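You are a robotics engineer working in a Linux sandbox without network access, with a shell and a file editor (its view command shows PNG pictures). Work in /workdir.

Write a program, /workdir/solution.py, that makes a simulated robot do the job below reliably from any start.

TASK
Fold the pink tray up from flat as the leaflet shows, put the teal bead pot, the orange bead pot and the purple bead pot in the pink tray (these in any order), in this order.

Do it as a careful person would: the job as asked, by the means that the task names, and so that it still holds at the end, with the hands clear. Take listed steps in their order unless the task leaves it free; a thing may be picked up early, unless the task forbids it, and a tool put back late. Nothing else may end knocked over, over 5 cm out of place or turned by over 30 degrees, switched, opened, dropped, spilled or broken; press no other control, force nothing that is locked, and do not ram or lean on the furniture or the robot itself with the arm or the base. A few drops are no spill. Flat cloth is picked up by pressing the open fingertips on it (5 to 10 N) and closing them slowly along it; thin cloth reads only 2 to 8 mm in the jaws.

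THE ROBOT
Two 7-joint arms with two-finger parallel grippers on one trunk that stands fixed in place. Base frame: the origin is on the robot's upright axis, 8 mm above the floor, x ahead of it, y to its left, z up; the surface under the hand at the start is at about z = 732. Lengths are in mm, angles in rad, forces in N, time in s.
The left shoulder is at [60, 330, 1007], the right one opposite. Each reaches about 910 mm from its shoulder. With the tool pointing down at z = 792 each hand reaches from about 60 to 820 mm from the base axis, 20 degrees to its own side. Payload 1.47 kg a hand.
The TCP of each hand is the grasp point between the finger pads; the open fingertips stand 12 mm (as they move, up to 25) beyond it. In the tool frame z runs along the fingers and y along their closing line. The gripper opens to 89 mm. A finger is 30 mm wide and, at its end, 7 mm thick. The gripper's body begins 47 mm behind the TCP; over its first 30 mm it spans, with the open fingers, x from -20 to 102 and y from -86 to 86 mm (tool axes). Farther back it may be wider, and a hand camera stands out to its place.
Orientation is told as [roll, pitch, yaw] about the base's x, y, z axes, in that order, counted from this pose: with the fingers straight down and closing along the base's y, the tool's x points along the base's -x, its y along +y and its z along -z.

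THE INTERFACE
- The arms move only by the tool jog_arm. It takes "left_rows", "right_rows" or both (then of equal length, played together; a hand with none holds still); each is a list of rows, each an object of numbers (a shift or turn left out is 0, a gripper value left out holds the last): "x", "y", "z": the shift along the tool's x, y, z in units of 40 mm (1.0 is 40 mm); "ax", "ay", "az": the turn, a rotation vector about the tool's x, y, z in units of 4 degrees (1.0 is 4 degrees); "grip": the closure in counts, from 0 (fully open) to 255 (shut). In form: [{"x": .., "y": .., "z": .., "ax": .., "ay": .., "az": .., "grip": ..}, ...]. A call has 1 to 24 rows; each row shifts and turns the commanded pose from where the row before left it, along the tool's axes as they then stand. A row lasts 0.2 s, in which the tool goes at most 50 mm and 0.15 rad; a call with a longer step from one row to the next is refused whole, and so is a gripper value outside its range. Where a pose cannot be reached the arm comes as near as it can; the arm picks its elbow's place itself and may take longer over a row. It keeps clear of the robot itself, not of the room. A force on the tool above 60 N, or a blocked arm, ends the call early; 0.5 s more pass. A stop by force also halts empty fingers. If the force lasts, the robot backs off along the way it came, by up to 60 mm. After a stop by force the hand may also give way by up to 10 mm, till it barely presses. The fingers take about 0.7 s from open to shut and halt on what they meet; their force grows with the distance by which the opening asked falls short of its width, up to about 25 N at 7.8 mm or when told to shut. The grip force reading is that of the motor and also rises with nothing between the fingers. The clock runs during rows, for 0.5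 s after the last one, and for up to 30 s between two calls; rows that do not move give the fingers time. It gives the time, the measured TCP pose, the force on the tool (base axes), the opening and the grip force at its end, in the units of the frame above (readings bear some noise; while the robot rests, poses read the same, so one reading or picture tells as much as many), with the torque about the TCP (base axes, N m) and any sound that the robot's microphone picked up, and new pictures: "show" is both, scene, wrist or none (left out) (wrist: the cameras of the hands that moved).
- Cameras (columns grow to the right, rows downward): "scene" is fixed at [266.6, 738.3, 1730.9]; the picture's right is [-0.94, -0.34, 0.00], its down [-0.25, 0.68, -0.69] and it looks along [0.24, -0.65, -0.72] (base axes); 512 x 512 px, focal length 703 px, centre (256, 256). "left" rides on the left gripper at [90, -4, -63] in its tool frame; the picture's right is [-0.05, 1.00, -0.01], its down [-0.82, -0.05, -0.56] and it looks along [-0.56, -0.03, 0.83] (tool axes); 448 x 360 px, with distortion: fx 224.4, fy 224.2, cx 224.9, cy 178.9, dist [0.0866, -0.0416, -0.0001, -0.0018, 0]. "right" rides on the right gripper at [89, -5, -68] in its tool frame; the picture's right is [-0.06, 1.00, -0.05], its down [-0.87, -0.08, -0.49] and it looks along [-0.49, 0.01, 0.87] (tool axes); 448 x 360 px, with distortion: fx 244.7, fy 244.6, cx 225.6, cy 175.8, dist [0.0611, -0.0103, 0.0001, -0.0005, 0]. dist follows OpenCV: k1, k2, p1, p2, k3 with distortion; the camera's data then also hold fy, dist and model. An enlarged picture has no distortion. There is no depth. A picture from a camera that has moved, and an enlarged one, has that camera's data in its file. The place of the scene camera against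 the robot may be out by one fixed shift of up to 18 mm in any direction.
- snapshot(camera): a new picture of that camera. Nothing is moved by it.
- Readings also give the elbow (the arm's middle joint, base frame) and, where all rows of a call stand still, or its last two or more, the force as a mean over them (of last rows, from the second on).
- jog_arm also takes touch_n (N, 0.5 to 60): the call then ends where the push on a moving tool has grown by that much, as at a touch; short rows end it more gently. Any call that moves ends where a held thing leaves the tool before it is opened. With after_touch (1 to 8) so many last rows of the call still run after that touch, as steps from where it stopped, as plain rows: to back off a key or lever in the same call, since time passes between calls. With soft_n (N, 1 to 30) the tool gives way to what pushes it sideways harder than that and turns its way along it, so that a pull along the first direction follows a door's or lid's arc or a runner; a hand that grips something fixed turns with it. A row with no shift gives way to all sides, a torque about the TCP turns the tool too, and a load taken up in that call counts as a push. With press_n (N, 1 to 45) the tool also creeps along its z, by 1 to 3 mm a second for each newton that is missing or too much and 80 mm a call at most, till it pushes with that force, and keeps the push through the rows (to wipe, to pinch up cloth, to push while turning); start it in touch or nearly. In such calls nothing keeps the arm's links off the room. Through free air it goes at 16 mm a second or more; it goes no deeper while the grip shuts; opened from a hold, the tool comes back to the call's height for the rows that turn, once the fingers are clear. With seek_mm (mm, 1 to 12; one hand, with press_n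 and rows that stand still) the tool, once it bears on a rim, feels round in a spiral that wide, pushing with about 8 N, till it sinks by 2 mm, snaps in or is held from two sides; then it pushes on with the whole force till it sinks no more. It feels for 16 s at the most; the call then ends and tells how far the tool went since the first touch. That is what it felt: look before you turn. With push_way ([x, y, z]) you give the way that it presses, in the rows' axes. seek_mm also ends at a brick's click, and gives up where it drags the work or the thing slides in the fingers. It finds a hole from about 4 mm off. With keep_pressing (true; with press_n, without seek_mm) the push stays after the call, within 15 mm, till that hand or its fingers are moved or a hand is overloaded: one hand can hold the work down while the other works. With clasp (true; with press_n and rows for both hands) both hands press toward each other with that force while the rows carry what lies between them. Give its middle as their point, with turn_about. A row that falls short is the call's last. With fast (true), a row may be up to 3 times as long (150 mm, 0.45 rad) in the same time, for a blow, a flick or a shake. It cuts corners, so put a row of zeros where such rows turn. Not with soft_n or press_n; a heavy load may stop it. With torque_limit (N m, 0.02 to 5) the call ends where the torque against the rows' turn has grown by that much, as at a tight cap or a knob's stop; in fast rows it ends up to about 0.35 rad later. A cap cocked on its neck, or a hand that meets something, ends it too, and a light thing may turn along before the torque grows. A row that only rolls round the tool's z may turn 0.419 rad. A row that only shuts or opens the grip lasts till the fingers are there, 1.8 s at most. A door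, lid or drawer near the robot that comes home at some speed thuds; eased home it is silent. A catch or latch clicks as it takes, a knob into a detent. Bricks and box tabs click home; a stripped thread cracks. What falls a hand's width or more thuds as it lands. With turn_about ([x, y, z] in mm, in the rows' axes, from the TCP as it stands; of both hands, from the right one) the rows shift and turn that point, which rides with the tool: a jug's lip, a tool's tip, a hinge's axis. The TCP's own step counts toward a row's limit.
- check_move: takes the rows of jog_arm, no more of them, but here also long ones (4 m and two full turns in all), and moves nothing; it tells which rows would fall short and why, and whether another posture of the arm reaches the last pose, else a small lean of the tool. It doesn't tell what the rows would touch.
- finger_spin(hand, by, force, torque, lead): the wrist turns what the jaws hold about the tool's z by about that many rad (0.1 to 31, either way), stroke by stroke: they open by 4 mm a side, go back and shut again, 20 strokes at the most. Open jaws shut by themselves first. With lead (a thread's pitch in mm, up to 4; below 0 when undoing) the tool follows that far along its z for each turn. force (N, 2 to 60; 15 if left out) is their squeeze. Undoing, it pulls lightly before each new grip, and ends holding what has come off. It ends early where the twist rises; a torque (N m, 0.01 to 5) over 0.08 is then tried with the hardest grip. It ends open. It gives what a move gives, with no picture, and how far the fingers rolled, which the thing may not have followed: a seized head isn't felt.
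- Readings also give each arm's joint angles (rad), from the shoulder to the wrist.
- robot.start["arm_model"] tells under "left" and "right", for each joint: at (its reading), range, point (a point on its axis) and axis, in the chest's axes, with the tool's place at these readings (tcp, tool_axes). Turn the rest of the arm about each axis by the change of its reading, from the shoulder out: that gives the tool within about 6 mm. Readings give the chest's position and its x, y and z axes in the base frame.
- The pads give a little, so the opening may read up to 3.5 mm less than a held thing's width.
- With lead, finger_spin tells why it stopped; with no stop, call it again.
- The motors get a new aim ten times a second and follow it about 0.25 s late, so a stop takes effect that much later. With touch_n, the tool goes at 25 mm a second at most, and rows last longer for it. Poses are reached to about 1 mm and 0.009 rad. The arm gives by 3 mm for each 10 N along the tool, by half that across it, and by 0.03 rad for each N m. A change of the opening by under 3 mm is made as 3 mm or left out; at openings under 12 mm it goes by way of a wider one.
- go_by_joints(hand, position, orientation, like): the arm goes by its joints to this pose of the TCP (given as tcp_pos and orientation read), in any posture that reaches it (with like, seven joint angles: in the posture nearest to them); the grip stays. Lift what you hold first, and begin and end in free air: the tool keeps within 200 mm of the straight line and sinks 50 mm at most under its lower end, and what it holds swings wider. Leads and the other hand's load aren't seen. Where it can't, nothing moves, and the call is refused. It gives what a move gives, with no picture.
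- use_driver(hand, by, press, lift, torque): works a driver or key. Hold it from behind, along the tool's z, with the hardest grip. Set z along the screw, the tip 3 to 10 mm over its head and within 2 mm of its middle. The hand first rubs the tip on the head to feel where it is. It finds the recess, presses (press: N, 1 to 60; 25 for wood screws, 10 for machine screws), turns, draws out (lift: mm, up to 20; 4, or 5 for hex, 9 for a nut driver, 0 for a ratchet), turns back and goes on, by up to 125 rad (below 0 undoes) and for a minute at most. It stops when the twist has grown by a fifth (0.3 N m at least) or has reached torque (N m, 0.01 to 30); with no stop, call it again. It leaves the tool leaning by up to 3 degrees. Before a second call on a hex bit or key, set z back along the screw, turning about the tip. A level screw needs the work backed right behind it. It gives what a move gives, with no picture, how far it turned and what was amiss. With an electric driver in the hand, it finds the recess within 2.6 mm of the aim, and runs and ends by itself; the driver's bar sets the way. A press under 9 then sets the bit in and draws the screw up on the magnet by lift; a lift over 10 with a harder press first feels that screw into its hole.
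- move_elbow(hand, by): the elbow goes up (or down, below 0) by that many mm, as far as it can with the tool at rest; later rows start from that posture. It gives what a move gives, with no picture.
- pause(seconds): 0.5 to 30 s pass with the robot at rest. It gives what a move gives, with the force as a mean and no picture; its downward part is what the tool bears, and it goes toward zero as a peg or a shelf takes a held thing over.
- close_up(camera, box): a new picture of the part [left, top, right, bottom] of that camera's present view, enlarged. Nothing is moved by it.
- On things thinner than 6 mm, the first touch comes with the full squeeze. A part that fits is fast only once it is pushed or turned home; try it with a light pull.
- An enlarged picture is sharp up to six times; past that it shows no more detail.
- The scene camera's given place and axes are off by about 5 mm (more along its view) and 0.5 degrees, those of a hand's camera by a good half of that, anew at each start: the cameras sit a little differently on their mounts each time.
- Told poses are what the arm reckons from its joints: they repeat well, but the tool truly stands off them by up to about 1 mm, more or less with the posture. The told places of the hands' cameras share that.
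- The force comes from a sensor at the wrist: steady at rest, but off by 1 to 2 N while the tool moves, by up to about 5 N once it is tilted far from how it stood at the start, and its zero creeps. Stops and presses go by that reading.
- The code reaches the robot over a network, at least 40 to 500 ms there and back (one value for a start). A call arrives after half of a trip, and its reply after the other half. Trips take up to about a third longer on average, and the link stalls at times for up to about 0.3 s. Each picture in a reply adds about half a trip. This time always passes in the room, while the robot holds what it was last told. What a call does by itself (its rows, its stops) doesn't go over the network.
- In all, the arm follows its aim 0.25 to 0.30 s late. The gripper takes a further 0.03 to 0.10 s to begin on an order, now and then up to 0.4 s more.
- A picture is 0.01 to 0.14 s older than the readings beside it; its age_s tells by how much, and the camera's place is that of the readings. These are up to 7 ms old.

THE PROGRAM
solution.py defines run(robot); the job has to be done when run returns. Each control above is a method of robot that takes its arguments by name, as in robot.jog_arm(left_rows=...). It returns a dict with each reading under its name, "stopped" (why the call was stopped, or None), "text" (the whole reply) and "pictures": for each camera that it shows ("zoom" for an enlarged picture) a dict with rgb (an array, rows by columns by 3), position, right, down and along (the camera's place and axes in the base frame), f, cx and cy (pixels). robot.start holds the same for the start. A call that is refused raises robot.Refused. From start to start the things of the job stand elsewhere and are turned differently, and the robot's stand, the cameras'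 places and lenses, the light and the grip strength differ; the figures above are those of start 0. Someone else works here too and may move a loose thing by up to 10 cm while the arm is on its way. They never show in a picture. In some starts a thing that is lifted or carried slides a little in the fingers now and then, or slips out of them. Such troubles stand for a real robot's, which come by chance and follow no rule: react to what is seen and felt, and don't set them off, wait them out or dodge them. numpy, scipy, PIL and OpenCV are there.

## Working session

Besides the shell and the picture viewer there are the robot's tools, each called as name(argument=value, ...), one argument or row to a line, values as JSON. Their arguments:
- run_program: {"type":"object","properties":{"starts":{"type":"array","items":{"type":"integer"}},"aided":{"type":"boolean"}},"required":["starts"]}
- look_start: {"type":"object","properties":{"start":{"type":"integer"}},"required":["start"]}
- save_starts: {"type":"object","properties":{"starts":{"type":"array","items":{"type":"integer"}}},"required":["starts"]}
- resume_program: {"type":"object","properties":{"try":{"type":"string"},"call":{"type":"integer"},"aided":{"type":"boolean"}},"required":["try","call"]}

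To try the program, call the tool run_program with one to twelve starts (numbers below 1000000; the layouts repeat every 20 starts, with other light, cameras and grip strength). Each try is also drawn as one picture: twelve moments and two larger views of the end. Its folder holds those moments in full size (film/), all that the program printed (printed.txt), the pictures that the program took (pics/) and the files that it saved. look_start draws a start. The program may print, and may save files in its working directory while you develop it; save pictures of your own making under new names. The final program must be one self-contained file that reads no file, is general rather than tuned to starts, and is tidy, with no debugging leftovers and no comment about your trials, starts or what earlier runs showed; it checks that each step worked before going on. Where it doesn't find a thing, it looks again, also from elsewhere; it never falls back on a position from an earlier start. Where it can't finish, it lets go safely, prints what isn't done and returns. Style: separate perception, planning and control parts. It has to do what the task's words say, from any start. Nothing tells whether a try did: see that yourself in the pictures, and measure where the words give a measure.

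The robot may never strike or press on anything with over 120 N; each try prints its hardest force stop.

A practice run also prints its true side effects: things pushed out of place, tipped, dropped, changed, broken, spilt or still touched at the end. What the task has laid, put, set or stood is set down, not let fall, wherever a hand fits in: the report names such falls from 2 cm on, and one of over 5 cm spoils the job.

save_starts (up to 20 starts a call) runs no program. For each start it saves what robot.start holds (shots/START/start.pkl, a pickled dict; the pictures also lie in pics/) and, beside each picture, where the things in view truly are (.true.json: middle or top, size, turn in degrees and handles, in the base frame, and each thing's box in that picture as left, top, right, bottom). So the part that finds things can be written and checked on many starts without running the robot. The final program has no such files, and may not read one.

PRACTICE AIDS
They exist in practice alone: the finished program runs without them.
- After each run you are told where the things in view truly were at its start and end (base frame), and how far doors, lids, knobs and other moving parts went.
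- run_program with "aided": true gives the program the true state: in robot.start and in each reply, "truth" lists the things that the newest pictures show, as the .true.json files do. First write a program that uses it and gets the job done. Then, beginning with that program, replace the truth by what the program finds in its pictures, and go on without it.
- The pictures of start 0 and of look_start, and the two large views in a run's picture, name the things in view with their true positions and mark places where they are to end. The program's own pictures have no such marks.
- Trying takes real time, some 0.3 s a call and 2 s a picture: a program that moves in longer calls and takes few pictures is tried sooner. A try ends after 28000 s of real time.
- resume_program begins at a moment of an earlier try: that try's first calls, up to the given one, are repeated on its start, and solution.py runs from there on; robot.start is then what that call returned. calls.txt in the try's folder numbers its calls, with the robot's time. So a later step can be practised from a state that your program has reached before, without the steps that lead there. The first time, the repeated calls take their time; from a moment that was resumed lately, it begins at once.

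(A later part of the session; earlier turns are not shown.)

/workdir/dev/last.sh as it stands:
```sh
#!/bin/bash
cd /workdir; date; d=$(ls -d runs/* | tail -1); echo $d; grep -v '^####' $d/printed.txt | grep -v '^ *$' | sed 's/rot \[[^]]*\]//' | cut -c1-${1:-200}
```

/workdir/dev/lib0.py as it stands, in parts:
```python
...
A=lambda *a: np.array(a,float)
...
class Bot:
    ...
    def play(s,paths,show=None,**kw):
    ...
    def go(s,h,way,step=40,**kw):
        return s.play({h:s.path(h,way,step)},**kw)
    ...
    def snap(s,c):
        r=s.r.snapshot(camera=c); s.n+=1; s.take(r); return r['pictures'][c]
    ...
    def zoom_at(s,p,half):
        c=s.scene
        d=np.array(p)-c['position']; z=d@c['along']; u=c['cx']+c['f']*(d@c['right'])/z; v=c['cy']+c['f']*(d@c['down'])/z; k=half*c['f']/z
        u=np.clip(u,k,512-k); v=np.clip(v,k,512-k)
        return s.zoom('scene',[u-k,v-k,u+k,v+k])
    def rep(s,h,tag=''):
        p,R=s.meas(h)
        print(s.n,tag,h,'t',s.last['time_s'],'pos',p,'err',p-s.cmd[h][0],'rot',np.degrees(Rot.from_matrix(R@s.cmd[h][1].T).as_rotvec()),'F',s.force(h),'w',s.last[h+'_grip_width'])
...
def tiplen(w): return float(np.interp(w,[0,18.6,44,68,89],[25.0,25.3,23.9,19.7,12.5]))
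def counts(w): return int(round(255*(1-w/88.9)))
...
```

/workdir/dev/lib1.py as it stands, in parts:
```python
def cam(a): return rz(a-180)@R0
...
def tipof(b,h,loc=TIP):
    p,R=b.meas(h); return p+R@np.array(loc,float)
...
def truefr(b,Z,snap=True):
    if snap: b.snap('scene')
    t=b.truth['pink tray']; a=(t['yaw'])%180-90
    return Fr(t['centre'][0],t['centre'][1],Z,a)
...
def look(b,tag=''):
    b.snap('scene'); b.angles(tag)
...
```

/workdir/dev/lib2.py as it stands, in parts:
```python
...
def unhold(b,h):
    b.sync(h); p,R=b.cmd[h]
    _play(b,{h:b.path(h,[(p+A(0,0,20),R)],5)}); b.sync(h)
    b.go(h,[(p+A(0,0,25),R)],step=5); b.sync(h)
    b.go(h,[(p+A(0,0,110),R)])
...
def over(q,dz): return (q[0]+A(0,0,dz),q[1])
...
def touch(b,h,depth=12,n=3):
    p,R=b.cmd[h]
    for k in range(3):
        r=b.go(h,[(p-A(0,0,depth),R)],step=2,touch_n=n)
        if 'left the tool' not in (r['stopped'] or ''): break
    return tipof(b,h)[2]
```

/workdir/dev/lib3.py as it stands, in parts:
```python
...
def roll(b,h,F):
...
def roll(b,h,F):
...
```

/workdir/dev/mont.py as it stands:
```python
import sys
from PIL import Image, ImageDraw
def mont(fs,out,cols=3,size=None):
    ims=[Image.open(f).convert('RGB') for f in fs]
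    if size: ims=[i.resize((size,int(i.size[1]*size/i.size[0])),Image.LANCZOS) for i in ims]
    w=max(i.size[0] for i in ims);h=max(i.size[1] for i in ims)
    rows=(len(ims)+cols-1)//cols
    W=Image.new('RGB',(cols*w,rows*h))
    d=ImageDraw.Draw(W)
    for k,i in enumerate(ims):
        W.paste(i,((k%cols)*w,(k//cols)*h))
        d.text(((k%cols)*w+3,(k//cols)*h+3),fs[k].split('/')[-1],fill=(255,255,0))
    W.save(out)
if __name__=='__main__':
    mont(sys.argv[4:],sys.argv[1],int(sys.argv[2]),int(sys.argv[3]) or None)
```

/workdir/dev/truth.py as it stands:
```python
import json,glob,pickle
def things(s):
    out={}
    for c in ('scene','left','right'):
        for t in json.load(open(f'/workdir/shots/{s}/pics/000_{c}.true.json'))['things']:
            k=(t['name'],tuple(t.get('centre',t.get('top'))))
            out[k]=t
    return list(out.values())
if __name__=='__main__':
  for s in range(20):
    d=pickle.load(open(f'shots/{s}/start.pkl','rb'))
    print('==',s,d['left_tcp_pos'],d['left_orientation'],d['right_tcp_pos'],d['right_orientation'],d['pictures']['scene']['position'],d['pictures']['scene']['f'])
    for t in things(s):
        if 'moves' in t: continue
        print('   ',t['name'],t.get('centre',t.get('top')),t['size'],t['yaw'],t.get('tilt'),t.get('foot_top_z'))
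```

resume_program(
  try="025_start4",
  call=59,
  aided=true,
)

```text
start 4: the program ran to its end; ended at 358 s after 34 calls; force stops 0; side effects: gift tray front is still touched; picture: runs/035_start4/film.png
truly, at the start (base frame, mm): pink tray middle [485.0, 154.0, 743.0], turned -90.0 degrees; bead pot middle [376.0, -142.0, 773.0], turned -54.0 degrees; pink tray inside top [489.0, 154.0, 744.0], turned -90.0 degrees; bead pot middle [452.0, -140.0, 773.0], turned -89.0 degrees; bead pot middle [544.0, -145.0, 773.0], turned -119.0 degrees; pot board middle [456.0, -133.0, 748.0], turned -90.0 degrees; pink tray front wall middle [403.0, 154.0, 743.0], turned to -0.0 degrees (shut 90.0, open 0.0); pink tray left front ear middle [404.0, 273.0, 743.0], turned to -0.0 degrees (shut 90.0, open 0.0); pink tray left outer wall middle [484.0, 273.0, 743.0], turned to 0.0 degrees (shut 90.0, open 0.0); pink tray right front ear middle [405.0, 35.0, 743.0], turned to -0.0 degrees (shut 90.0, open 0.0); pink tray back wall middle [566.0, 154.0, 743.0], turned to -0.0 degrees (shut 90.0, open 0.0); pink tray right outer wall middle [485.0, 35.0, 743.0], turned to 0.0 degrees (shut 90.0, open 0.0); pink tray left wall top middle [484.0, 298.0, 743.0], turned to -0.0 degrees (shut 90.0, open 0.0); pink tray right wall top middle [485.0, 10.0, 743.0], turned to -0.0 degrees (shut 90.0, open 0.0); pink tray left inner wall middle [484.0, 323.0, 743.0], turned to -0.0 degrees (shut 90.0, open 0.0); pink tray left back ear middle [564.0, 273.0, 743.0], turned to 0.0 degrees (shut 90.0, open 0.0)
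truly, at the end (base frame, mm): pink tray middle [451.0, 198.0, 743.0], turned -89.0 degrees; bead pot middle [376.0, -142.0, 773.0], turned -54.0 degrees; pink tray inside top [455.0, 198.0, 744.0], turned -89.0 degrees; bead pot middle [452.0, -140.0, 773.0], turned -89.0 degrees; bead pot middle [544.0, -145.0, 773.0], turned -119.0 degrees; pink tray front wall middle [408.0, 197.0, 761.0], turned to 131.7 degrees (shut 90.0, open 0.0); pink tray right front ear middle [409.0, 78.0, 760.0], turned to -0.1 degrees (shut 90.0, open 0.0); pink tray right outer wall middle [453.0, 79.0, 744.0], turned to 0.3 degrees (shut 90.0, open 0.0); pink tray back wall middle [529.0, 199.0, 755.0], turned to 31.5 degrees (shut 90.0, open 0.0); pink tray right back ear middle [530.0, 80.0, 755.0], turned to 0.1 degrees (shut 90.0, open 0.0); pink tray right inner wall middle [454.0, 29.0, 744.0], turned to 0.0 degrees (shut 90.0, open 0.0); pink tray left front ear middle [405.0, 316.0, 760.0], turned to -0.1 degrees (shut 90.0, open 0.0); pink tray left outer wall middle [449.0, 317.0, 744.0], turned to 0.3 degrees (shut 90.0, open 0.0); pink tray left back ear middle [526.0, 318.0, 755.0], turned to 0.0 degrees (shut 90.0, open 0.0); pink tray left wall top middle [448.0, 342.0, 744.0], turned to -0.0 degrees (shut 90.0, open 0.0); pink tray left inner wall middle [448.0, 367.0, 744.0], turned to 0.0 degrees (shut 90.0, open 0.0)
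truly, parts that move: pink tray front wall turns from 90 (shut) to 0 (open) degrees: -0 at the start, -0 to 131.7 on the way, 131.7 at the end; pink tray left front ear turns from 90 (shut) to 0 (open) degrees: -0 at the start, -0.2 to -0 on the way, -0.1 at the end; pink tray left outer wall turns from 90 (shut) to 0 (open) degrees: 0 at the start, 0 to 0.4 on the way, 0.3 at the end; pink tray right front ear turns from 90 (shut) to 0 (open) degrees: -0 at the start, -0.1 to -0 on the way, -0.1 at the end; pink tray back wall turns from 90 (shut) to 0 (open) degrees: -0 at the start, -0 to 31.5 on the way, 31.5 at the end; pink tray right outer wall turns from 90 (shut) to 0 (open) degrees: 0 at the start, 0 to 0.4 on the way, 0.3 at the end; pink tray left wall top turns from 90 (shut) to 0 (open) degrees: -0 at the start, -0 to -0 on the way, -0 at the end; pink tray right wall top turns from 90 (shut) to 0 (open) degrees: -0 at the start, -0 to -0 on the way, -0 at the end
```

```bash
cd /workdir && dev/last.sh 200
```

```text
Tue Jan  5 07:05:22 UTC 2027
runs/035_start4
    1 start [453.0, 198.0, 743.0] -89.0 0 bw=32 fw=69
1  right t 113.9 pos [380.  147.3 785.8] err [0. 0. 0.]  F [ 0.  -0.6 -0.1] w 39.9
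3  right t 120.3 pos [426.6 147.2 777.6] err [-3.98 -1.39  3.6 ]  F [-0.3 -0.3  0.8] w 1.9
[0.05, -0.11, 0.0]
    4  [453.0, 198.0, 744.0] -89.0 0 bw=32 fw=131
[0.05, -0.1, 0.02] [0.1, 0.0, 0.8]
    8 after 48 1 [451.0, 198.0, 743.0] -89.0 0 bw=32 fw=73
10  right t 134.7 pos [425.6 146.8 777.9] err [-4.98 -1.79  3.9 ]  F [1.4 0.4 2.7] w 1.9
[-0.2, 0.0, 0.15]
    11  [452.0, 198.0, 743.0] -89.0 0 bw=32 fw=131
[-0.03, -0.06, 0.05] [-0.3, 0.0, 1.1]
    15 after 48 30 [451.0, 198.0, 743.0] -89.0 0 bw=32 fw=73
17  right t 178.1 pos [425.5 146.9 779. ] err [-5.08 -1.69  5.  ]  F [-0.1  0.1  0.8] w 1.9
[0.08, -0.12, 0.0]
    18  [451.0, 198.0, 743.0] -89.0 0 bw=32 fw=131
[0.01, -0.08, 0.05] [-0.3, 0.2, 0.7]
[0.0, -0.09, 0.05] [-0.3, 0.2, 0.8]
    23 after 48 60 [452.0, 199.0, 743.0] -89.0 0 bw=32 fw=74
25  right t 252.6 pos [426.1 147.3 779.3] err [-4.48 -1.29  5.3 ]  F [-0.3 -0.2  0.7] w 1.9
[0.04, -0.08, 0.02]
    26  [451.0, 199.0, 744.0] -89.0 0 bw=32 fw=131
[0.03, -0.08, 0.05] [-0.1, 0.2, 0.7]
[0.03, -0.08, 0.04] [-0.2, 0.2, 0.6]
[0.05, -0.1, 0.02] [-0.4, 0.1, 0.7]
    32 after 48 90 [452.0, 199.0, 743.0] -89.0 0 bw=32 fw=74
34 SHORT right t 358.1 pos [425.8 145.2 778.9] err [-7.37 -3.44  8.05]  F [ 0.2 -0.2  1.9] w 1.9
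right hand out of reach, approached as far as the arm can: row 15 (row 15: the arm is stretched; short by 5.0 mm and 0.087 rad)
right joints allow a turn about the tool's z of: [3.84, -2.269]
chest position: [-0.1, -0.1, 1006.9]
chest axes: [[1.0, -0.0001, 0.0], [0.0001, 1.0, 0.0], [0.0, 0.0, 1.0]]
```

```bash
cd /workdir && for r in 024 025 026 027 028 029; do echo "== $r"; grep -v '^####' runs/${r}_*/printed.txt | grep -v '^ *$' | sed 's/rot \[[^]]*\]//' | cut -c1-170 | head -22; done; cat dev/e17.py
```

```text
== 024
[1.869, 0.627, -0.632, 1.934, -0.656, 0.613, 1.892] [0.255, 0.539, -0.01, 1.883, 0.082, 0.972, 1.761]
chk back right hand would fall short: row 1 (row 1: the arm would meet the other arm; short by 33.0 mm and 0.0 rad; no clear posture reaches the last pose from here; it d
['stopped', 'text', 'right hand would fall short', 'truth', 'pictures']
chk (-50, 0, 90) right hand would fall short: row 1 (row 1: the arm would meet the other arm; short by 36.0 mm and 1.047 rad; no clear posture reaches the last pose from 
chk (-50, 0, -90) right hand would fall short: row 1 (row 1: the arm would meet the other arm; short by 18.0 mm and 0.489 rad; no clear posture reaches the last pose from
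chk (-35, 0, 90) every row is in reach
chk (-20, 0, 90) every row is in reach
chk (-10, 0, 90) right hand would fall short: row 1 (row 1: the arm would meet the other arm; short by 14.0 mm and 0.192 rad; no clear posture reaches the last pose from 
chk (0, 0, 90) right hand would fall short: row 1 (row 1: the arm would meet the other arm; short by 30.0 mm and 0.401 rad; no clear posture reaches the last pose from he
chk (-35, -60, 90) every row is in reach
chk (-50, -60, 90) every row is in reach
== 025
1  right t 81.9 pos [351.4 147.5 876.2] err [-0.33  0.28  0.65]  F [-0.3 -0.7 -0.4] w 39.5
3 grip right t 85.3 pos [383.3 147.6 839. ] err [ 0.72 -0.15  0.22]  F [ 2.1  0.7 -0.2] w 1.9
    4  [462.0, 199.0, 774.0] -89.0 32 bw=32 fw=17 low=1 row=1
6  right t 90.5 pos [382.3 147.5 839. ] err [-0.28 -0.25  0.22]  F [-0.4 -0.2  0.9] w 1.9
7 90 right t 93.0 pos [395.6 147.6 789.7] err [-0.28 -0.39  0.25]  F [ 0.  -0.5  0.6] w 1.9
[-0.04, -0.12, -0.02]
    8  [453.0, 198.0, 744.0] -89.0 0 bw=32 fw=89 low=1 row=1
9 110 right t 96.3 pos [411.8 148.3 786.6] err [-0.05  0.03 -0.03]  F [ 0.  -0.3  1.1] w 1.9
[-0.05, -0.11, -0.02]
    10  [454.0, 198.0, 744.0] -90.0 0 bw=32 fw=109 low=1 row=1
    13 open [454.0, 197.0, 743.0] -89.0 0 bw=32 fw=57 low=1 row=1
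15 130 right t 107.2 pos [426.3 147.3 778.2] err [ 0.4  -1.21 -0.32]  F [ 0.7 -0.1  1.8] w 1.9
[-0.14, -0.07, 0.08]
    16  [454.0, 197.0, 743.0] -89.0 0 bw=32 fw=130 low=0
    19 open [453.0, 198.0, 743.0] -89.0 0 bw=32 fw=69
21 SHORT right t 119.5 pos [425.9 146.9 776.9] err [-8.23 -1.75  7.36]  F [-0.3  1.   2.2] w 1.9
time_s: 119.5
left_tcp_pos: [430.0, 480.0, 950.1]
left_orientation: [0.0, -0.002, -1.574]
left_ft_force: [-0.1, -0.3, 0.0]
left_torque: [0.04, -0.02, 0.01]
left_grip_width: 0.0
== 026
    4  [463.0, 199.0, 774.0] -89.0 31 bw=32 fw=1 low=1 row=1
    6  [459.0, 199.0, 743.0] -88.0 0 bw=32 fw=1
joints left [0.07 0.   0.   2.39 0.31 0.75 1.45] 0.0 [0.127, -0.003, -0.059, 2.395, 0.307, 0.749, 1.449] None
stopped 9 stopped in row 7 (left hand): the force on the tool changed by as much as was asked; the commanded pose now lies on the row's line, as far along as the tool got
10 hold left t 96.8 pos [479.6 267.  770.5] err [ 0.6 -0.1 -0.7]  F [-7.3  0.1 22.3] w 36.9
    11  [460.0, 199.0, 743.0] -88.0 0 bw=32 fw=1
12  right t 100.2 pos [383.5 146.2 792.5] err [-0.4  -0.11  0.29]  F [-0.2 -0.3 -0.3] w 49.8
    13  [460.0, 199.0, 743.0] -88.0 0 bw=32 fw=1
14  right t 103.4 pos [419.9 146.7 772.8] err [ 0.04 -0.87 -0.23]  F [-0.3 -0.3  0. ] w 49.8
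    15  [460.0, 199.0, 743.0] -88.0 0 bw=32 fw=1
    18 free [460.0, 199.0, 743.0] -88.0 0 bw=32 fw=1
stopped 19 stopped in row 3 (left hand): the held thing left the tool; the commanded pose is now the measured one
time_s: 111.2
left_tcp_pos: [479.5, 267.2, 771.3]
left_orientation: [-0.002, -0.206, -1.532]
left_ft_force: [-0.7, 0.5, 1.5]
left_torque: [0.08, -0.15, 0.05]
left_grip_width: 35.0
left_finger_force: 0.1
left_joint angles: [0.127, 0.222, -0.03, 2.423, 0.442, 0.513, 1.318]
left_elbow: [174.9, 317.1, 1280.9]
right_tcp_pos: [363.3, 145.1, 872.4]
== 027
    5  [463.0, 199.0, 774.0] -89.0 31 bw=32 fw=1 low=1 row=1
    7  [458.0, 199.0, 754.0] -89.0 11 bw=32 fw=1 low=1 row=1
    11  [474.0, 202.0, 754.0] -86.0 5 bw=28 fw=13 lbe=3 low=4 row=1
11  left t 96.4 pos [479.4 267.5 775.2] err [0.58 0.73 3.22]  F [-0.9  0.7  5.6] w 35.7
11  right t 96.4 pos [352.4 146.9 772. ] err [ 0.29 -0.24 -0.83]  F [-1.  -2.4 -2.2] w 49.0
    13  [475.0, 202.0, 743.0] -85.0 0 bw=28 fw=7 lbe=1 lfe=1 low=1 row=0
14  right t 102.5 pos [407.3 145.4 790.9] err [-0.38 -0.52 -0.08]  F [-0.2 -0.2 -0.2] w 49.8
    15  [475.0, 202.0, 743.0] -85.0 0 bw=28 fw=6 lbe=1 lfe=1 low=1 row=0
16  right t 105.6 pos [438.1 148.5 773. ] err [ 0.5  -0.04 -0.03]  F [-0.1 -0.2  0.1] w 49.8
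    17  [475.0, 202.0, 743.0] -85.0 0 bw=28 fw=6 lbe=1 lfe=1 low=1 row=0
    20 free [475.0, 202.0, 743.0] -85.0 0 bw=28 fw=6 lbe=1 lfe=1 low=1 row=0
stopped 21 stopped in row 4 (left hand): the held thing left the tool; the commanded pose is now the measured one
28 hold right t 129.7 pos [465.5 134.2 770.7] err [ 1.2  0.5 -0.7]  F [-7.1 -8.6 22.1] w 31.5
    29  [475.0, 202.0, 743.0] -85.0 0 bw=28 fw=6 lbe=1 lfe=1 low=1 row=0
32 SHORT left t 142.7 pos [516.9 255.3 784.6] err [ 4.21 -0.19  9.44]  F [ 1.6  2.2 15.2] w 0.0
nger_force: 4.3
right_joint angles: [0.806, 0.665, 0.012, 1.738, 0.262, 0.62, 2.089]
right_elbow: [213.0, -169.0, 1205.1]
left joints allow a turn about the tool's z of: [0.175, -6.283]
chest position: [-0.7, -0.4, 1007.0]
chest axes: [[1.0, 0.0, 0.0006], [0.0, 1.0, 0.0003], [-0.0006, -0.0003, 1.0]]
== 028
    1  [475.0, 202.0, 743.0] -85.0 0 bw=150 fw=6 lbe=-27 lfe=1 rbe=-27
[0.113, 0.354, 0.037, 2.135, 0.026, 0.787, -2.923] [0.02, 0.17, -0.03]
5 SHORT left t 146.6 pos [514.2 255.3 779.4] err [-4.7  0.  -7.7]  F [-1.5  0.9  5.4] w 0.0
nger_force: 4.5
right_joint angles: [0.806, 0.665, 0.012, 1.738, 0.262, 0.62, 2.089]
right_elbow: [213.0, -168.9, 1205.0]
left joints allow a turn about the tool's z of: [0.175, -6.283]
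chest position: [-0.4, -0.3, 1006.9]
chest axes: [[1.0, 0.0, 0.0006], [0.0, 1.0, 0.0003], [-0.0006, -0.0003, 1.0]]
== 029
    4  [454.0, 199.0, 744.0] -89.0 0 bw=32 fw=130
    9 held30 [453.0, 199.0, 743.0] -89.0 0 fw=77
11  left t 165.1 pos [537.6 201.7 781.8] err [ 0.68  1.24 -0.12]  F [-0.4  0.   0.5] w 39.9
12  left t 166.6 pos [537.6 200.8 785.3] err [0.68 0.34 3.38]  F [-1.6 -0.1  8.9] w 2.3
    13  [450.0, 197.0, 743.0] -89.0 0 bw=55 fw=77
14  left t 170.9 pos [477.1 199.1 778.1] err [ 0.31 -0.32  4.1 ]  F [-3.3 -1.9  8.3] w 1.9
[1.635, 1.011, -1.164, 2.801, -0.264, -0.827, 2.843]
    15  [459.0, 197.0, 743.0] -89.0 0 bw=139 fw=75 lbe=-2 rbe=-2
16 SHORT left t 176.0 pos [527.2 199.6 794.9] err [ 4.41 -0.62  6.84]  F [ 0.4 -1.4 12.7] w 1.9
er_force: 0.0
right_joint angles: [0.942, 0.098, -0.178, 2.128, 0.024, 0.922, -0.82]
right_elbow: [115.1, -270.9, 1294.0]
left joints allow a turn about the tool's z of: [5.585, -1.396]
chest position: [-0.3, -0.2, 1006.9]
chest axes: [[1.0, 0.0, 0.0002], [0.0, 1.0, 0.0001], [-0.0002, -0.0001, 1.0]]
def main(robot):
    b=Bot(robot); b.scene=b.snap('scene'); b.angles()
    b.zoom_at((490,200,760),200); b.snap('left'); b.snap('right')
    p,R=b.cmd['left']; print(b.last['left_joint angles'],b.last['left_torque'])
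    for k in (1,2,3):
        b.go('left',[(p+k*A(2,0,2.5),R)]); b.rep('left'); look(b)
    b.go('left',[(p+A(30,0,20),R),(p+A(50,0,60),R)],step=10); look(b,'free')
    b.zoom_at((490,200,760),200)
```

```bash
cd /workdir && ls runs/0{01,02,03,04,05,18}*/pics | head -70; cat dev/top.py
```

```text
runs/002_start12/pics:
000_left.json
000_left.png
000_right.json
000_right.png
000_scene.json
000_scene.png
001_zoom.json
001_zoom.png
002_zoom.json
002_zoom.png
003_zoom.json
003_zoom.png
004_zoom.json
004_zoom.png
005_zoom.json
005_zoom.png
006_zoom.json
006_zoom.png
007_zoom.json
007_zoom.png
008_zoom.json
008_zoom.png

runs/003_start4/pics:
000_left.json
000_left.png
000_right.json
000_right.png
000_scene.json
000_scene.png
003_right.json
003_right.png
004_zoom.json
004_zoom.png
007_right.json
007_right.png
008_zoom.json
008_zoom.png
010_zoom.json
010_zoom.png
014_zoom.json
014_zoom.png

runs/004_start4/pics:
000_left.json
000_left.png
000_right.json
000_right.png
000_scene.json
000_scene.png
007_right.json
007_right.png
008_zoom.json
008_zoom.png
011_zoom.json
011_zoom.png
013_zoom.json
013_zoom.png
016_right.json
016_right.png
017_zoom.json
017_zoom.png

runs/005_start4/pics:
000_left.json
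000_left.png
000_right.json
000_right.png
000_scene.json
import sys,pickle,numpy as np,cv2
sys.path.insert(0,'dev')
from truth import things
def ortho(c,z,x0=100,x1=900,y0=-550,y1=550,s=2.2):
    X,Y=np.meshgrid(np.arange(x1,x0,-s),np.arange(y1,y0,-s),indexing='ij')
    d=np.stack([X,Y,np.full_like(X,z)],-1)-np.array(c['position'])
    zz=d@np.array(c['along']); u=c['cx']+c['f']*(d@np.array(c['right']))/zz; v=c['cy']+c['f']*(d@np.array(c['down']))/zz
    return cv2.remap(np.array(c['rgb'],np.uint8),u.astype('f'),v.astype('f'),cv2.INTER_LINEAR)
ims=[]
for s in range(20):
    d=pickle.load(open(f'shots/{s}/start.pkl','rb'))
    T=things(s); tr=[t for t in T if t['name']=='pink tray'][0]
    im=ortho(d['pictures']['scene'],tr['centre'][2]).copy()
    px=lambda p:(int((550-p[1])/2.2),int((900-p[0])/2.2))
    for t in T:
        if 'moves' in t or 'size' not in t: continue
        c=np.array(t.get('centre',t.get('top'))[:2]); a=np.radians(t['yaw']); R=np.array([[np.cos(a),-np.sin(a)],[np.sin(a),np.cos(a)]])
        P=[px(c+R@(np.array(k)*t['size'][:2]/2)) for k in ((1,1),(1,-1),(-1,-1),(-1,1))]
        cv2.polylines(im,[np.array(P)],True,(255,255,0),1)
    for y in(330,-330): cv2.circle(im,px((105,y)),4,(255,0,0),-1)
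    cv2.putText(im,str(s),(5,20),0,0.7,(0,255,0),2)
    ims.append(im)
W=np.vstack([np.hstack(ims[i:i+4]) for i in range(0,20,4)])
cv2.imwrite('dev/m.png',W[...,::-1])ls: cannot access 'runs/001*/pics': No such file or directory
```

```bash
cd /workdir && python dev/mont.py dev/m.png 3 520 runs/002*/pics/00[1-3]_zoom.png runs/003*/pics/004_zoom.png runs/003*/pics/003_right.png shots/0/pics/000_left.png
```

```text
(no output)
```

View /workdir/dev/m.png

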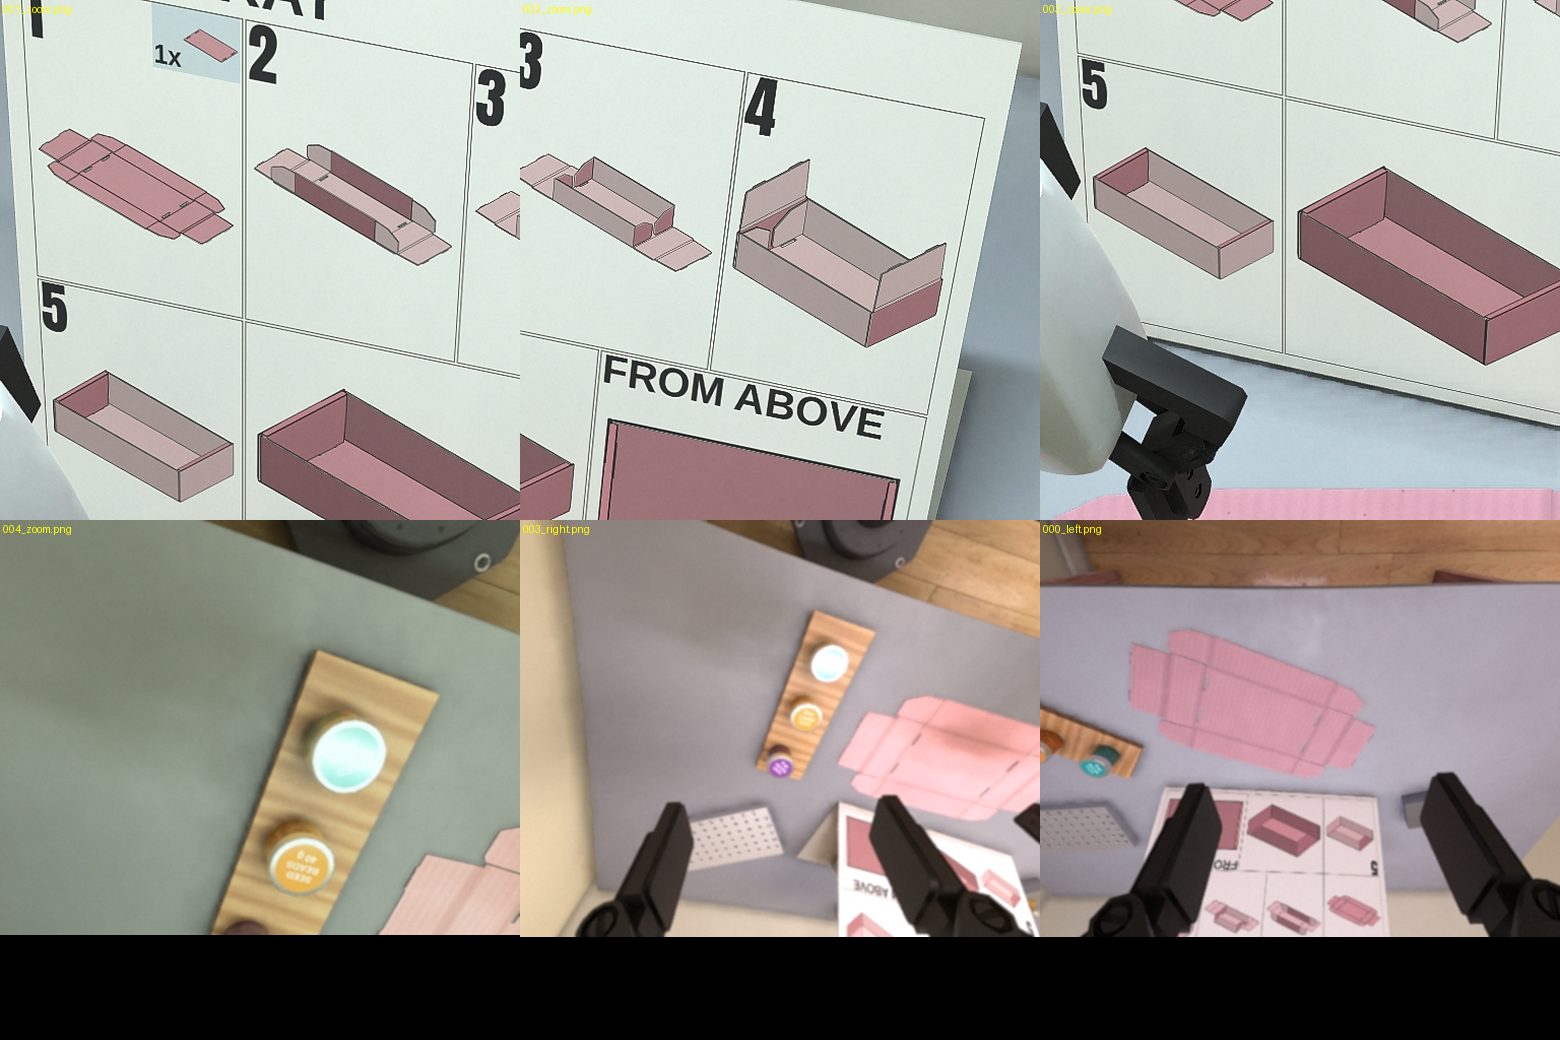

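```bash
cd /workdir && cat > dev/e24.py <<'E'
def main(robot):
    b=Bot(robot); b.scene=b.snap('scene')
    Z=742; F=truefr(b,Z,False)
    unhold(b,'left'); h='left'; R=cam(90)
    P=lambda z,w: F((0,96,z),R,A(0,0,tiplen(w)),counts(w))
    b.go(h,[P(90,88.9)]); b.go(h,[P(58,88.9)]); b.snap(h)
    touch(b,h,14,2); z=tipof(b,h,A(0,0,12.5))[2]-Z; print('z',z); b.rep(h); look(b); b.snap(h)
    for w,dz in ((88.9,1),(80,2.5),(72,4),(64,6),(56,8),(48,10),(40,12)):
        b.play({h:[P(z-dz,w)]*2}); b.rep(h,w); look(b)
        if w in (72,56,40): b.snap(h)
    b.zoom_at(F.o,200)
E
cat dev/lib0.py dev/lib1.py dev/lib2.py dev/lib3.py dev/e24.py > solution.py
```

```text
(no output)
```

resume_program(
  try="032_start4",
  call=138,
  aided=true,
)

```text
start 4: the program ran to its end; ended at 336 s after 28 calls; force stops 0; side effects: gift tray left front ear is still touched; gift tray left back ear is still touched; picture: runs/036_start4/film.png
truly, at the start (base frame, mm): pink tray middle [485.0, 154.0, 743.0], turned -90.0 degrees; bead pot middle [376.0, -142.0, 773.0], turned -54.0 degrees; pink tray inside top [489.0, 154.0, 744.0], turned -90.0 degrees; bead pot middle [452.0, -140.0, 773.0], turned -89.0 degrees; bead pot middle [544.0, -145.0, 773.0], turned -119.0 degrees; pot board middle [456.0, -133.0, 748.0], turned -90.0 degrees; pink tray front wall middle [403.0, 154.0, 743.0], turned to -0.0 degrees (shut 90.0, open 0.0); pink tray left front ear middle [404.0, 273.0, 743.0], turned to -0.0 degrees (shut 90.0, open 0.0); pink tray left outer wall middle [484.0, 273.0, 743.0], turned to 0.0 degrees (shut 90.0, open 0.0); pink tray right front ear middle [405.0, 35.0, 743.0], turned to -0.0 degrees (shut 90.0, open 0.0); pink tray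 back wall middle [566.0, 154.0, 743.0], turned to -0.0 degrees (shut 90.0, open 0.0); pink tray right outer wall middle [485.0, 35.0, 743.0], turned to 0.0 degrees (shut 90.0, open 0.0); pink tray left wall top middle [484.0, 298.0, 743.0], turned to -0.0 degrees (shut 90.0, open 0.0); pink tray right wall top middle [485.0, 10.0, 743.0], turned to -0.0 degrees (shut 90.0, open 0.0); pink tray left inner wall middle [484.0, 323.0, 743.0], turned to -0.0 degrees (shut 90.0, open 0.0); pink tray left back ear middle [564.0, 273.0, 743.0], turned to 0.0 degrees (shut 90.0, open 0.0)
truly, at the end (base frame, mm): pink tray middle [457.0, 210.0, 743.0], turned -89.0 degrees; bead pot middle [376.0, -142.0, 773.0], turned -54.0 degrees; pink tray inside top [461.0, 210.0, 744.0], turned -89.0 degrees; bead pot middle [452.0, -140.0, 773.0], turned -89.0 degrees; bead pot middle [544.0, -145.0, 773.0], turned -119.0 degrees; pink tray left back ear middle [488.0, 307.0, 764.0], turned to 82.8 degrees (shut 90.0, open 0.0); pink tray left front ear middle [421.0, 305.0, 766.0], turned to 84.6 degrees (shut 90.0, open 0.0); pink tray left outer wall middle [455.0, 329.0, 743.0], turned to 0.0 degrees (shut 90.0, open 0.0); pink tray left wall top middle [454.0, 354.0, 743.0], turned to 0.0 degrees (shut 90.0, open 0.0); pink tray left inner wall middle [454.0, 379.0, 743.0], turned to 0.0 degrees (shut 90.0, open 0.0); pink tray right inner wall middle [460.0, 59.0, 792.0], turned to 1.4 degrees (shut 90.0, open 0.0); pink tray back wall middle [515.0, 211.0, 766.0], turned to 91.7 degrees (shut 90.0, open 0.0); pink tray front wall middle [398.0, 209.0, 766.0], turned to 87.8 degrees (shut 90.0, open 0.0); pink tray right wall top middle [460.0, 77.0, 775.0], turned to 1.4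 degrees (shut 90.0, open 0.0); pink tray right outer wall middle [459.0, 97.0, 758.0], turned to 40.2 degrees (shut 90.0, open 0.0); pink tray right front ear middle [425.0, 114.0, 766.0], turned to 84.6 degrees (shut 90.0, open 0.0)
truly, parts that move: pink tray front wall turns from 90 (shut) to 0 (open) degrees: -0 at the start, -0 to 91.7 on the way, 87.8 at the end; pink tray left front ear turns from 90 (shut) to 0 (open) degrees: -0 at the start, -0 to 84.8 on the way, 84.6 at the end; pink tray left outer wall turns from 90 (shut) to 0 (open) degrees: 0 at the start, 0 to 0 on the way, 0 at the end; pink tray right front ear turns from 90 (shut) to 0 (open) degrees: -0 at the start, -0 to 88.5 on the way, 84.6 at the end; pink tray back wall turns from 90 (shut) to 0 (open) degrees: -0 at the start, -0 to 91.7 on the way, 91.7 at the end; pink tray right outer wall turns from 90 (shut) to 0 (open) degrees: 0 at the start, 0 to 42.7 on the way, 40.2 at the end; pink tray left wall top turns from 90 (shut) to 0 (open) degrees: -0 at the start, -0 to -0 on the way, 0 at the end; pink tray right wall top turns from 90 (shut) to 0 (open) degrees: -0 at the start, -0 to 1.4 on the way, 1.4 at the end
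```

```bash
cd /workdir && dev/last.sh 200; d=$(ls -d runs/* | tail -1); python dev/mont.py dev/m.png 3 500 $(ls $d/pics/*_left.png) $(ls $d/pics/*_zoom.png | tail -1)
```

```text
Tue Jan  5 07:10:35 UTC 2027
runs/036_start4
stopped 2 stopped in row 4 (left hand): the held thing left the tool; the commanded pose is now the measured one
z 51.10005624995779
8  left t 311.4 pos [456.  305.4 805.6] err [0. 0. 0.]  F [-0.1 -0.3  1.3] w 88.9
    9  [457.0, 210.0, 743.0] -89.0 0 bw=68 fw=71 lbe=84 lfe=84 rbe=82 riw=1 row=43 rwt=1
11 88.9 left t 314.4 pos [455.1 306.1 804.8] err [-0.22  0.11  0.17]  F [-0.3 -0.7  1.8] w 88.9
    12  [457.0, 210.0, 743.0] -89.0 0 bw=70 fw=71 lbe=82 lfe=84 rbe=82 riw=1 row=43 rwt=1
13 80 left t 316.3 pos [455.4 306.  806.9] err [0.08 0.01 0.71]  F [-0.1 -0.5  3.2] w 80.2
    14  [457.0, 210.0, 743.0] -89.0 0 bw=75 fw=76 lbe=83 lfe=85 rbe=82 riw=1 row=43 rwt=1
15 72 left t 318.4 pos [455.3 306.1 807.3] err [-0.02  0.11 -0.13]  F [-0.6 -0.9  2.2] w 72.6
    16  [457.0, 210.0, 743.0] -89.0 0 bw=80 fw=81 lbe=83 lfe=85 rbe=82 riw=1 row=43 rwt=1
18 64 left t 325.9 pos [455.  305.8 808.3] err [-0.32 -0.19  0.8 ]  F [-0.7 -0.8  2.6] w 63.1
    19  [457.0, 210.0, 743.0] -89.0 0 bw=85 fw=85 lbe=83 lfe=85 rbe=82 riw=1 row=43 rwt=1
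20 56 left t 328.2 pos [455.4 305.8 807.9] err [ 0.08 -0.19  1.  ]  F [-0.9 -0.8  4.4] w 55.5
    21  [457.0, 210.0, 743.0] -89.0 0 bw=89 fw=90 lbe=83 lfe=85 rfe=86 riw=1 row=40 rwt=1
23 48 left t 331.5 pos [455.3 305.7 807.8] err [-0.02 -0.29  1.5 ]  F [-1.  -0.9  5.3] w 47.5
    24  [457.0, 210.0, 743.0] -89.0 0 bw=92 fw=92 lbe=83 lfe=84 rfe=88 riw=1 row=40 rwt=1
25 40 left t 333.5 pos [456.2 305.8 806.9] err [ 0.88 -0.19  1.68]  F [ 0.2 -0.6  5.4] w 39.5
    26  [457.0, 210.0, 743.0] -89.0 0 bw=92 fw=88 lbe=83 lfe=85 rfe=85 riw=1 row=40 rwt=1
```

View /workdir/dev/m.png

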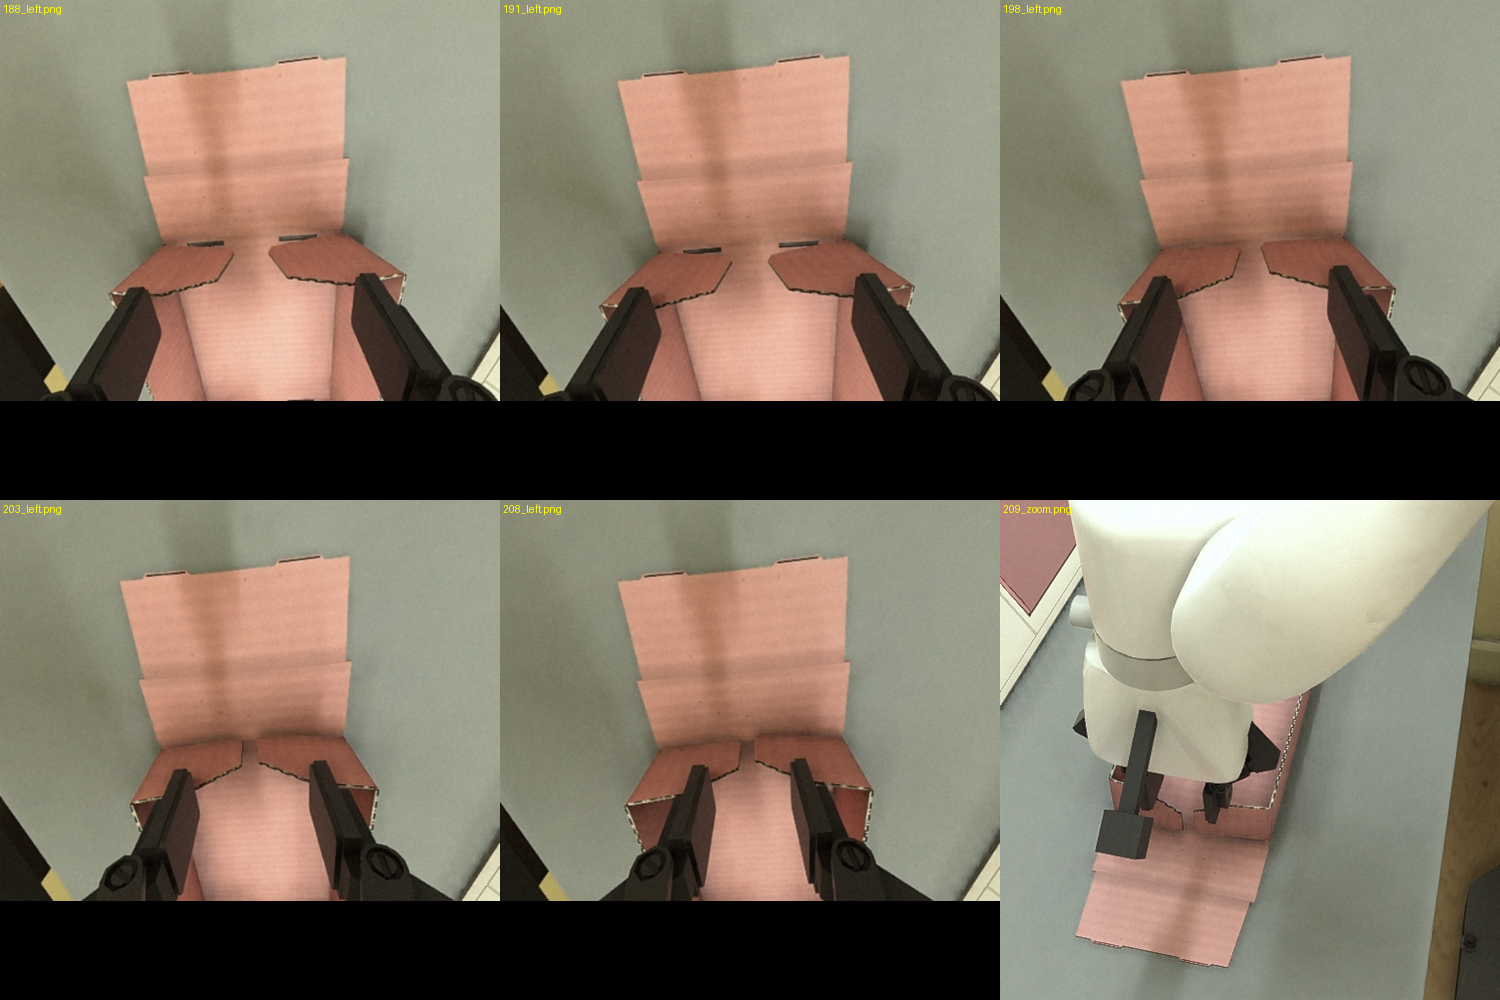

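```bash
cd /workdir && cat > dev/e25.py <<'E'
def main(robot):
    b=Bot(robot); b.scene=b.snap('scene')
    Z=742; F=truefr(b,Z,False)
    b.go('left',[over(b.cmd['left'],-3)],step=1); b.rep('left'); look(b)
    roll(b,'right',F); b.rep('left')
    b.go('left',[over(b.cmd['left'],80)],step=10); look(b); b.snap('left')
E
cat dev/lib0.py dev/lib1.py dev/lib2.py dev/lib3.py dev/e25.py > solution.py; sed -n 156,160p runs/036*/calls.txt
```

```text
156 325.9 s jog_arm
157 326.4 s snapshot
158 328.2 s jog_arm
159 328.9 s snapshot
160 329.5 s snapshot
```

resume_program(
  try="036_start4",
  call=158,
  aided=true,
)

```text
start 4: the program ran to its end; ended at 354 s after 17 calls; force stops 0; side effects: gift tray left front ear is still touched; gift tray left back ear is still touched; gift tray right side is still touched; gift tray right inner is still touched; picture: runs/037_start4/film.png
truly, at the start (base frame, mm): pink tray middle [485.0, 154.0, 743.0], turned -90.0 degrees; bead pot middle [376.0, -142.0, 773.0], turned -54.0 degrees; pink tray inside top [489.0, 154.0, 744.0], turned -90.0 degrees; bead pot middle [452.0, -140.0, 773.0], turned -89.0 degrees; bead pot middle [544.0, -145.0, 773.0], turned -119.0 degrees; pot board middle [456.0, -133.0, 748.0], turned -90.0 degrees; pink tray front wall middle [403.0, 154.0, 743.0], turned to -0.0 degrees (shut 90.0, open 0.0); pink tray left front ear middle [404.0, 273.0, 743.0], turned to -0.0 degrees (shut 90.0, open 0.0); pink tray left outer wall middle [484.0, 273.0, 743.0], turned to 0.0 degrees (shut 90.0, open 0.0); pink tray right front ear middle [405.0, 35.0, 743.0], turned to -0.0 degrees (shut 90.0, open 0.0); pink tray back wall middle [566.0, 154.0, 743.0], turned to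 -0.0 degrees (shut 90.0, open 0.0); pink tray right outer wall middle [485.0, 35.0, 743.0], turned to 0.0 degrees (shut 90.0, open 0.0); pink tray left wall top middle [484.0, 298.0, 743.0], turned to -0.0 degrees (shut 90.0, open 0.0); pink tray right wall top middle [485.0, 10.0, 743.0], turned to -0.0 degrees (shut 90.0, open 0.0); pink tray left inner wall middle [484.0, 323.0, 743.0], turned to -0.0 degrees (shut 90.0, open 0.0); pink tray left back ear middle [564.0, 273.0, 743.0], turned to 0.0 degrees (shut 90.0, open 0.0)
truly, at the end (base frame, mm): pink tray middle [457.0, 210.0, 743.0], turned -89.0 degrees; pink tray inside top [461.0, 210.0, 744.0], turned -89.0 degrees; pink tray right wall top middle [459.0, 117.0, 789.0], turned to 104.3 degrees (shut 90.0, open 0.0); pink tray right inner wall middle [459.0, 134.0, 771.0], turned to 36.1 degrees (shut 90.0, open 0.0); pink tray right outer wall middle [459.0, 115.0, 767.0], turned to 90.5 degrees (shut 90.0, open 0.0); pink tray right front ear middle [426.0, 116.0, 764.0], turned to 90.0 degrees (shut 90.0, open 0.0); pink tray right back ear middle [492.0, 117.0, 764.0], turned to 90.0 degrees (shut 90.0, open 0.0); pink tray left back ear middle [488.0, 307.0, 764.0], turned to 82.9 degrees (shut 90.0, open 0.0); pink tray left front ear middle [423.0, 305.0, 764.0], turned to 84.7 degrees (shut 90.0, open 0.0); pink tray left outer wall middle [455.0, 329.0, 743.0], turned to 0.1 degrees (shut 90.0, open 0.0); pink tray left wall top middle [454.0, 354.0, 743.0], turned to -0.0 degrees (shut 90.0, open 0.0); pink tray left inner wall middle [454.0, 379.0, 744.0], turned to -0.0 degrees (shut 90.0, open 0.0); pink tray front wall middle [399.0, 209.0, 767.0], turned to 91.6 degrees (shut 90.0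, open 0.0); pink tray back wall middle [515.0, 211.0, 767.0], turned to 91.6 degrees (shut 90.0, open 0.0); pot board middle [456.0, -133.0, 748.0], turned -90.0 degrees; gift tray leaflet middle [730.0, 208.0, 875.0], turned -94.0 degrees
truly, parts that move: pink tray front wall turns from 90 (shut) to 0 (open) degrees: -0 at the start, -0 to 91.7 on the way, 91.6 at the end; pink tray left front ear turns from 90 (shut) to 0 (open) degrees: -0 at the start, -0 to 84.9 on the way, 84.7 at the end; pink tray left outer wall turns from 90 (shut) to 0 (open) degrees: 0 at the start, 0 to 0.7 on the way, 0.1 at the end; pink tray right front ear turns from 90 (shut) to 0 (open) degrees: -0 at the start, -0 to 90 on the way, 90 at the end; pink tray back wall turns from 90 (shut) to 0 (open) degrees: -0 at the start, -0 to 91.7 on the way, 91.6 at the end; pink tray right outer wall turns from 90 (shut) to 0 (open) degrees: 0 at the start, 0 to 90.6 on the way, 90.5 at the end; pink tray left wall top turns from 90 (shut) to 0 (open) degrees: -0 at the start, -0 to -0 on the way, -0 at the end; pink tray right wall top turns from 90 (shut) to 0 (open) degrees: -0 at the start, -0 to 104.4 on the way, 104.3 at the end
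```

```bash
cd /workdir && dev/last.sh 200; d=$(ls -d runs/* | tail -1); python dev/mont.py dev/m.png 4 400 $(ls $d/pics/*_right.png $d/pics/*_left.png)
```

```text
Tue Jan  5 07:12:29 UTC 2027
runs/037_start4
2  left t 330.6 pos [456.4 306.  806.7] err [0.7 0.1 2. ]  F [ 0.1 -0.1  6.7] w 55.5
    3  [457.0, 210.0, 743.0] -89.0 0 bw=90 fw=92 lbe=83 lfe=85 rbe=87 riw=1 row=40 rwt=1
6 up right t 339.6 pos [458.8  86.1 848.1] err [-0.36  0.08 -0.02]  F [-0.5 -0.8  0. ] w 39.9
    7  [457.0, 210.0, 744.0] -89.0 1 bw=92 lbe=83 lfe=85 low=0 rbe=90 rfe=90 riw=4 row=90 rwt=4
8 135 right t 342.7 pos [458.4 117.2 843.4] err [-0.23  0.66 -0.01]  F [-0.6 -1.5  0.7] w 39.9
    9  [457.0, 210.0, 744.0] -89.0 0 bw=92 lbe=83 lfe=85 low=0 rbe=90 rfe=90 riw=13 row=91 rwt=34
11 180 right t 346.3 pos [458.2 129.5 817.3] err [-0.21  0.29  0.23]  F [0.  0.3 1.6] w 40.3
    12  [457.0, 210.0, 743.0] -89.0 0 bw=92 fw=92 lbe=83 lfe=85 rbe=90 rfe=90 riw=13 row=90 rwt=73
14 210 right t 349.9 pos [458.6 129.8 800. ] err [0.2  0.27 0.06]  F [0.3 0.1 1.4] w 34.6
    15  [457.0, 210.0, 743.0] -89.0 0 bw=92 fw=92 lbe=83 lfe=85 rbe=90 rfe=90 riw=13 row=90 rwt=101
stopped 17 stopped in row 5 (right hand): the held thing left the tool; the commanded pose is now the measured onels: cannot access 'runs/037_start4/pics/*_left.png': No such file or directory
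```

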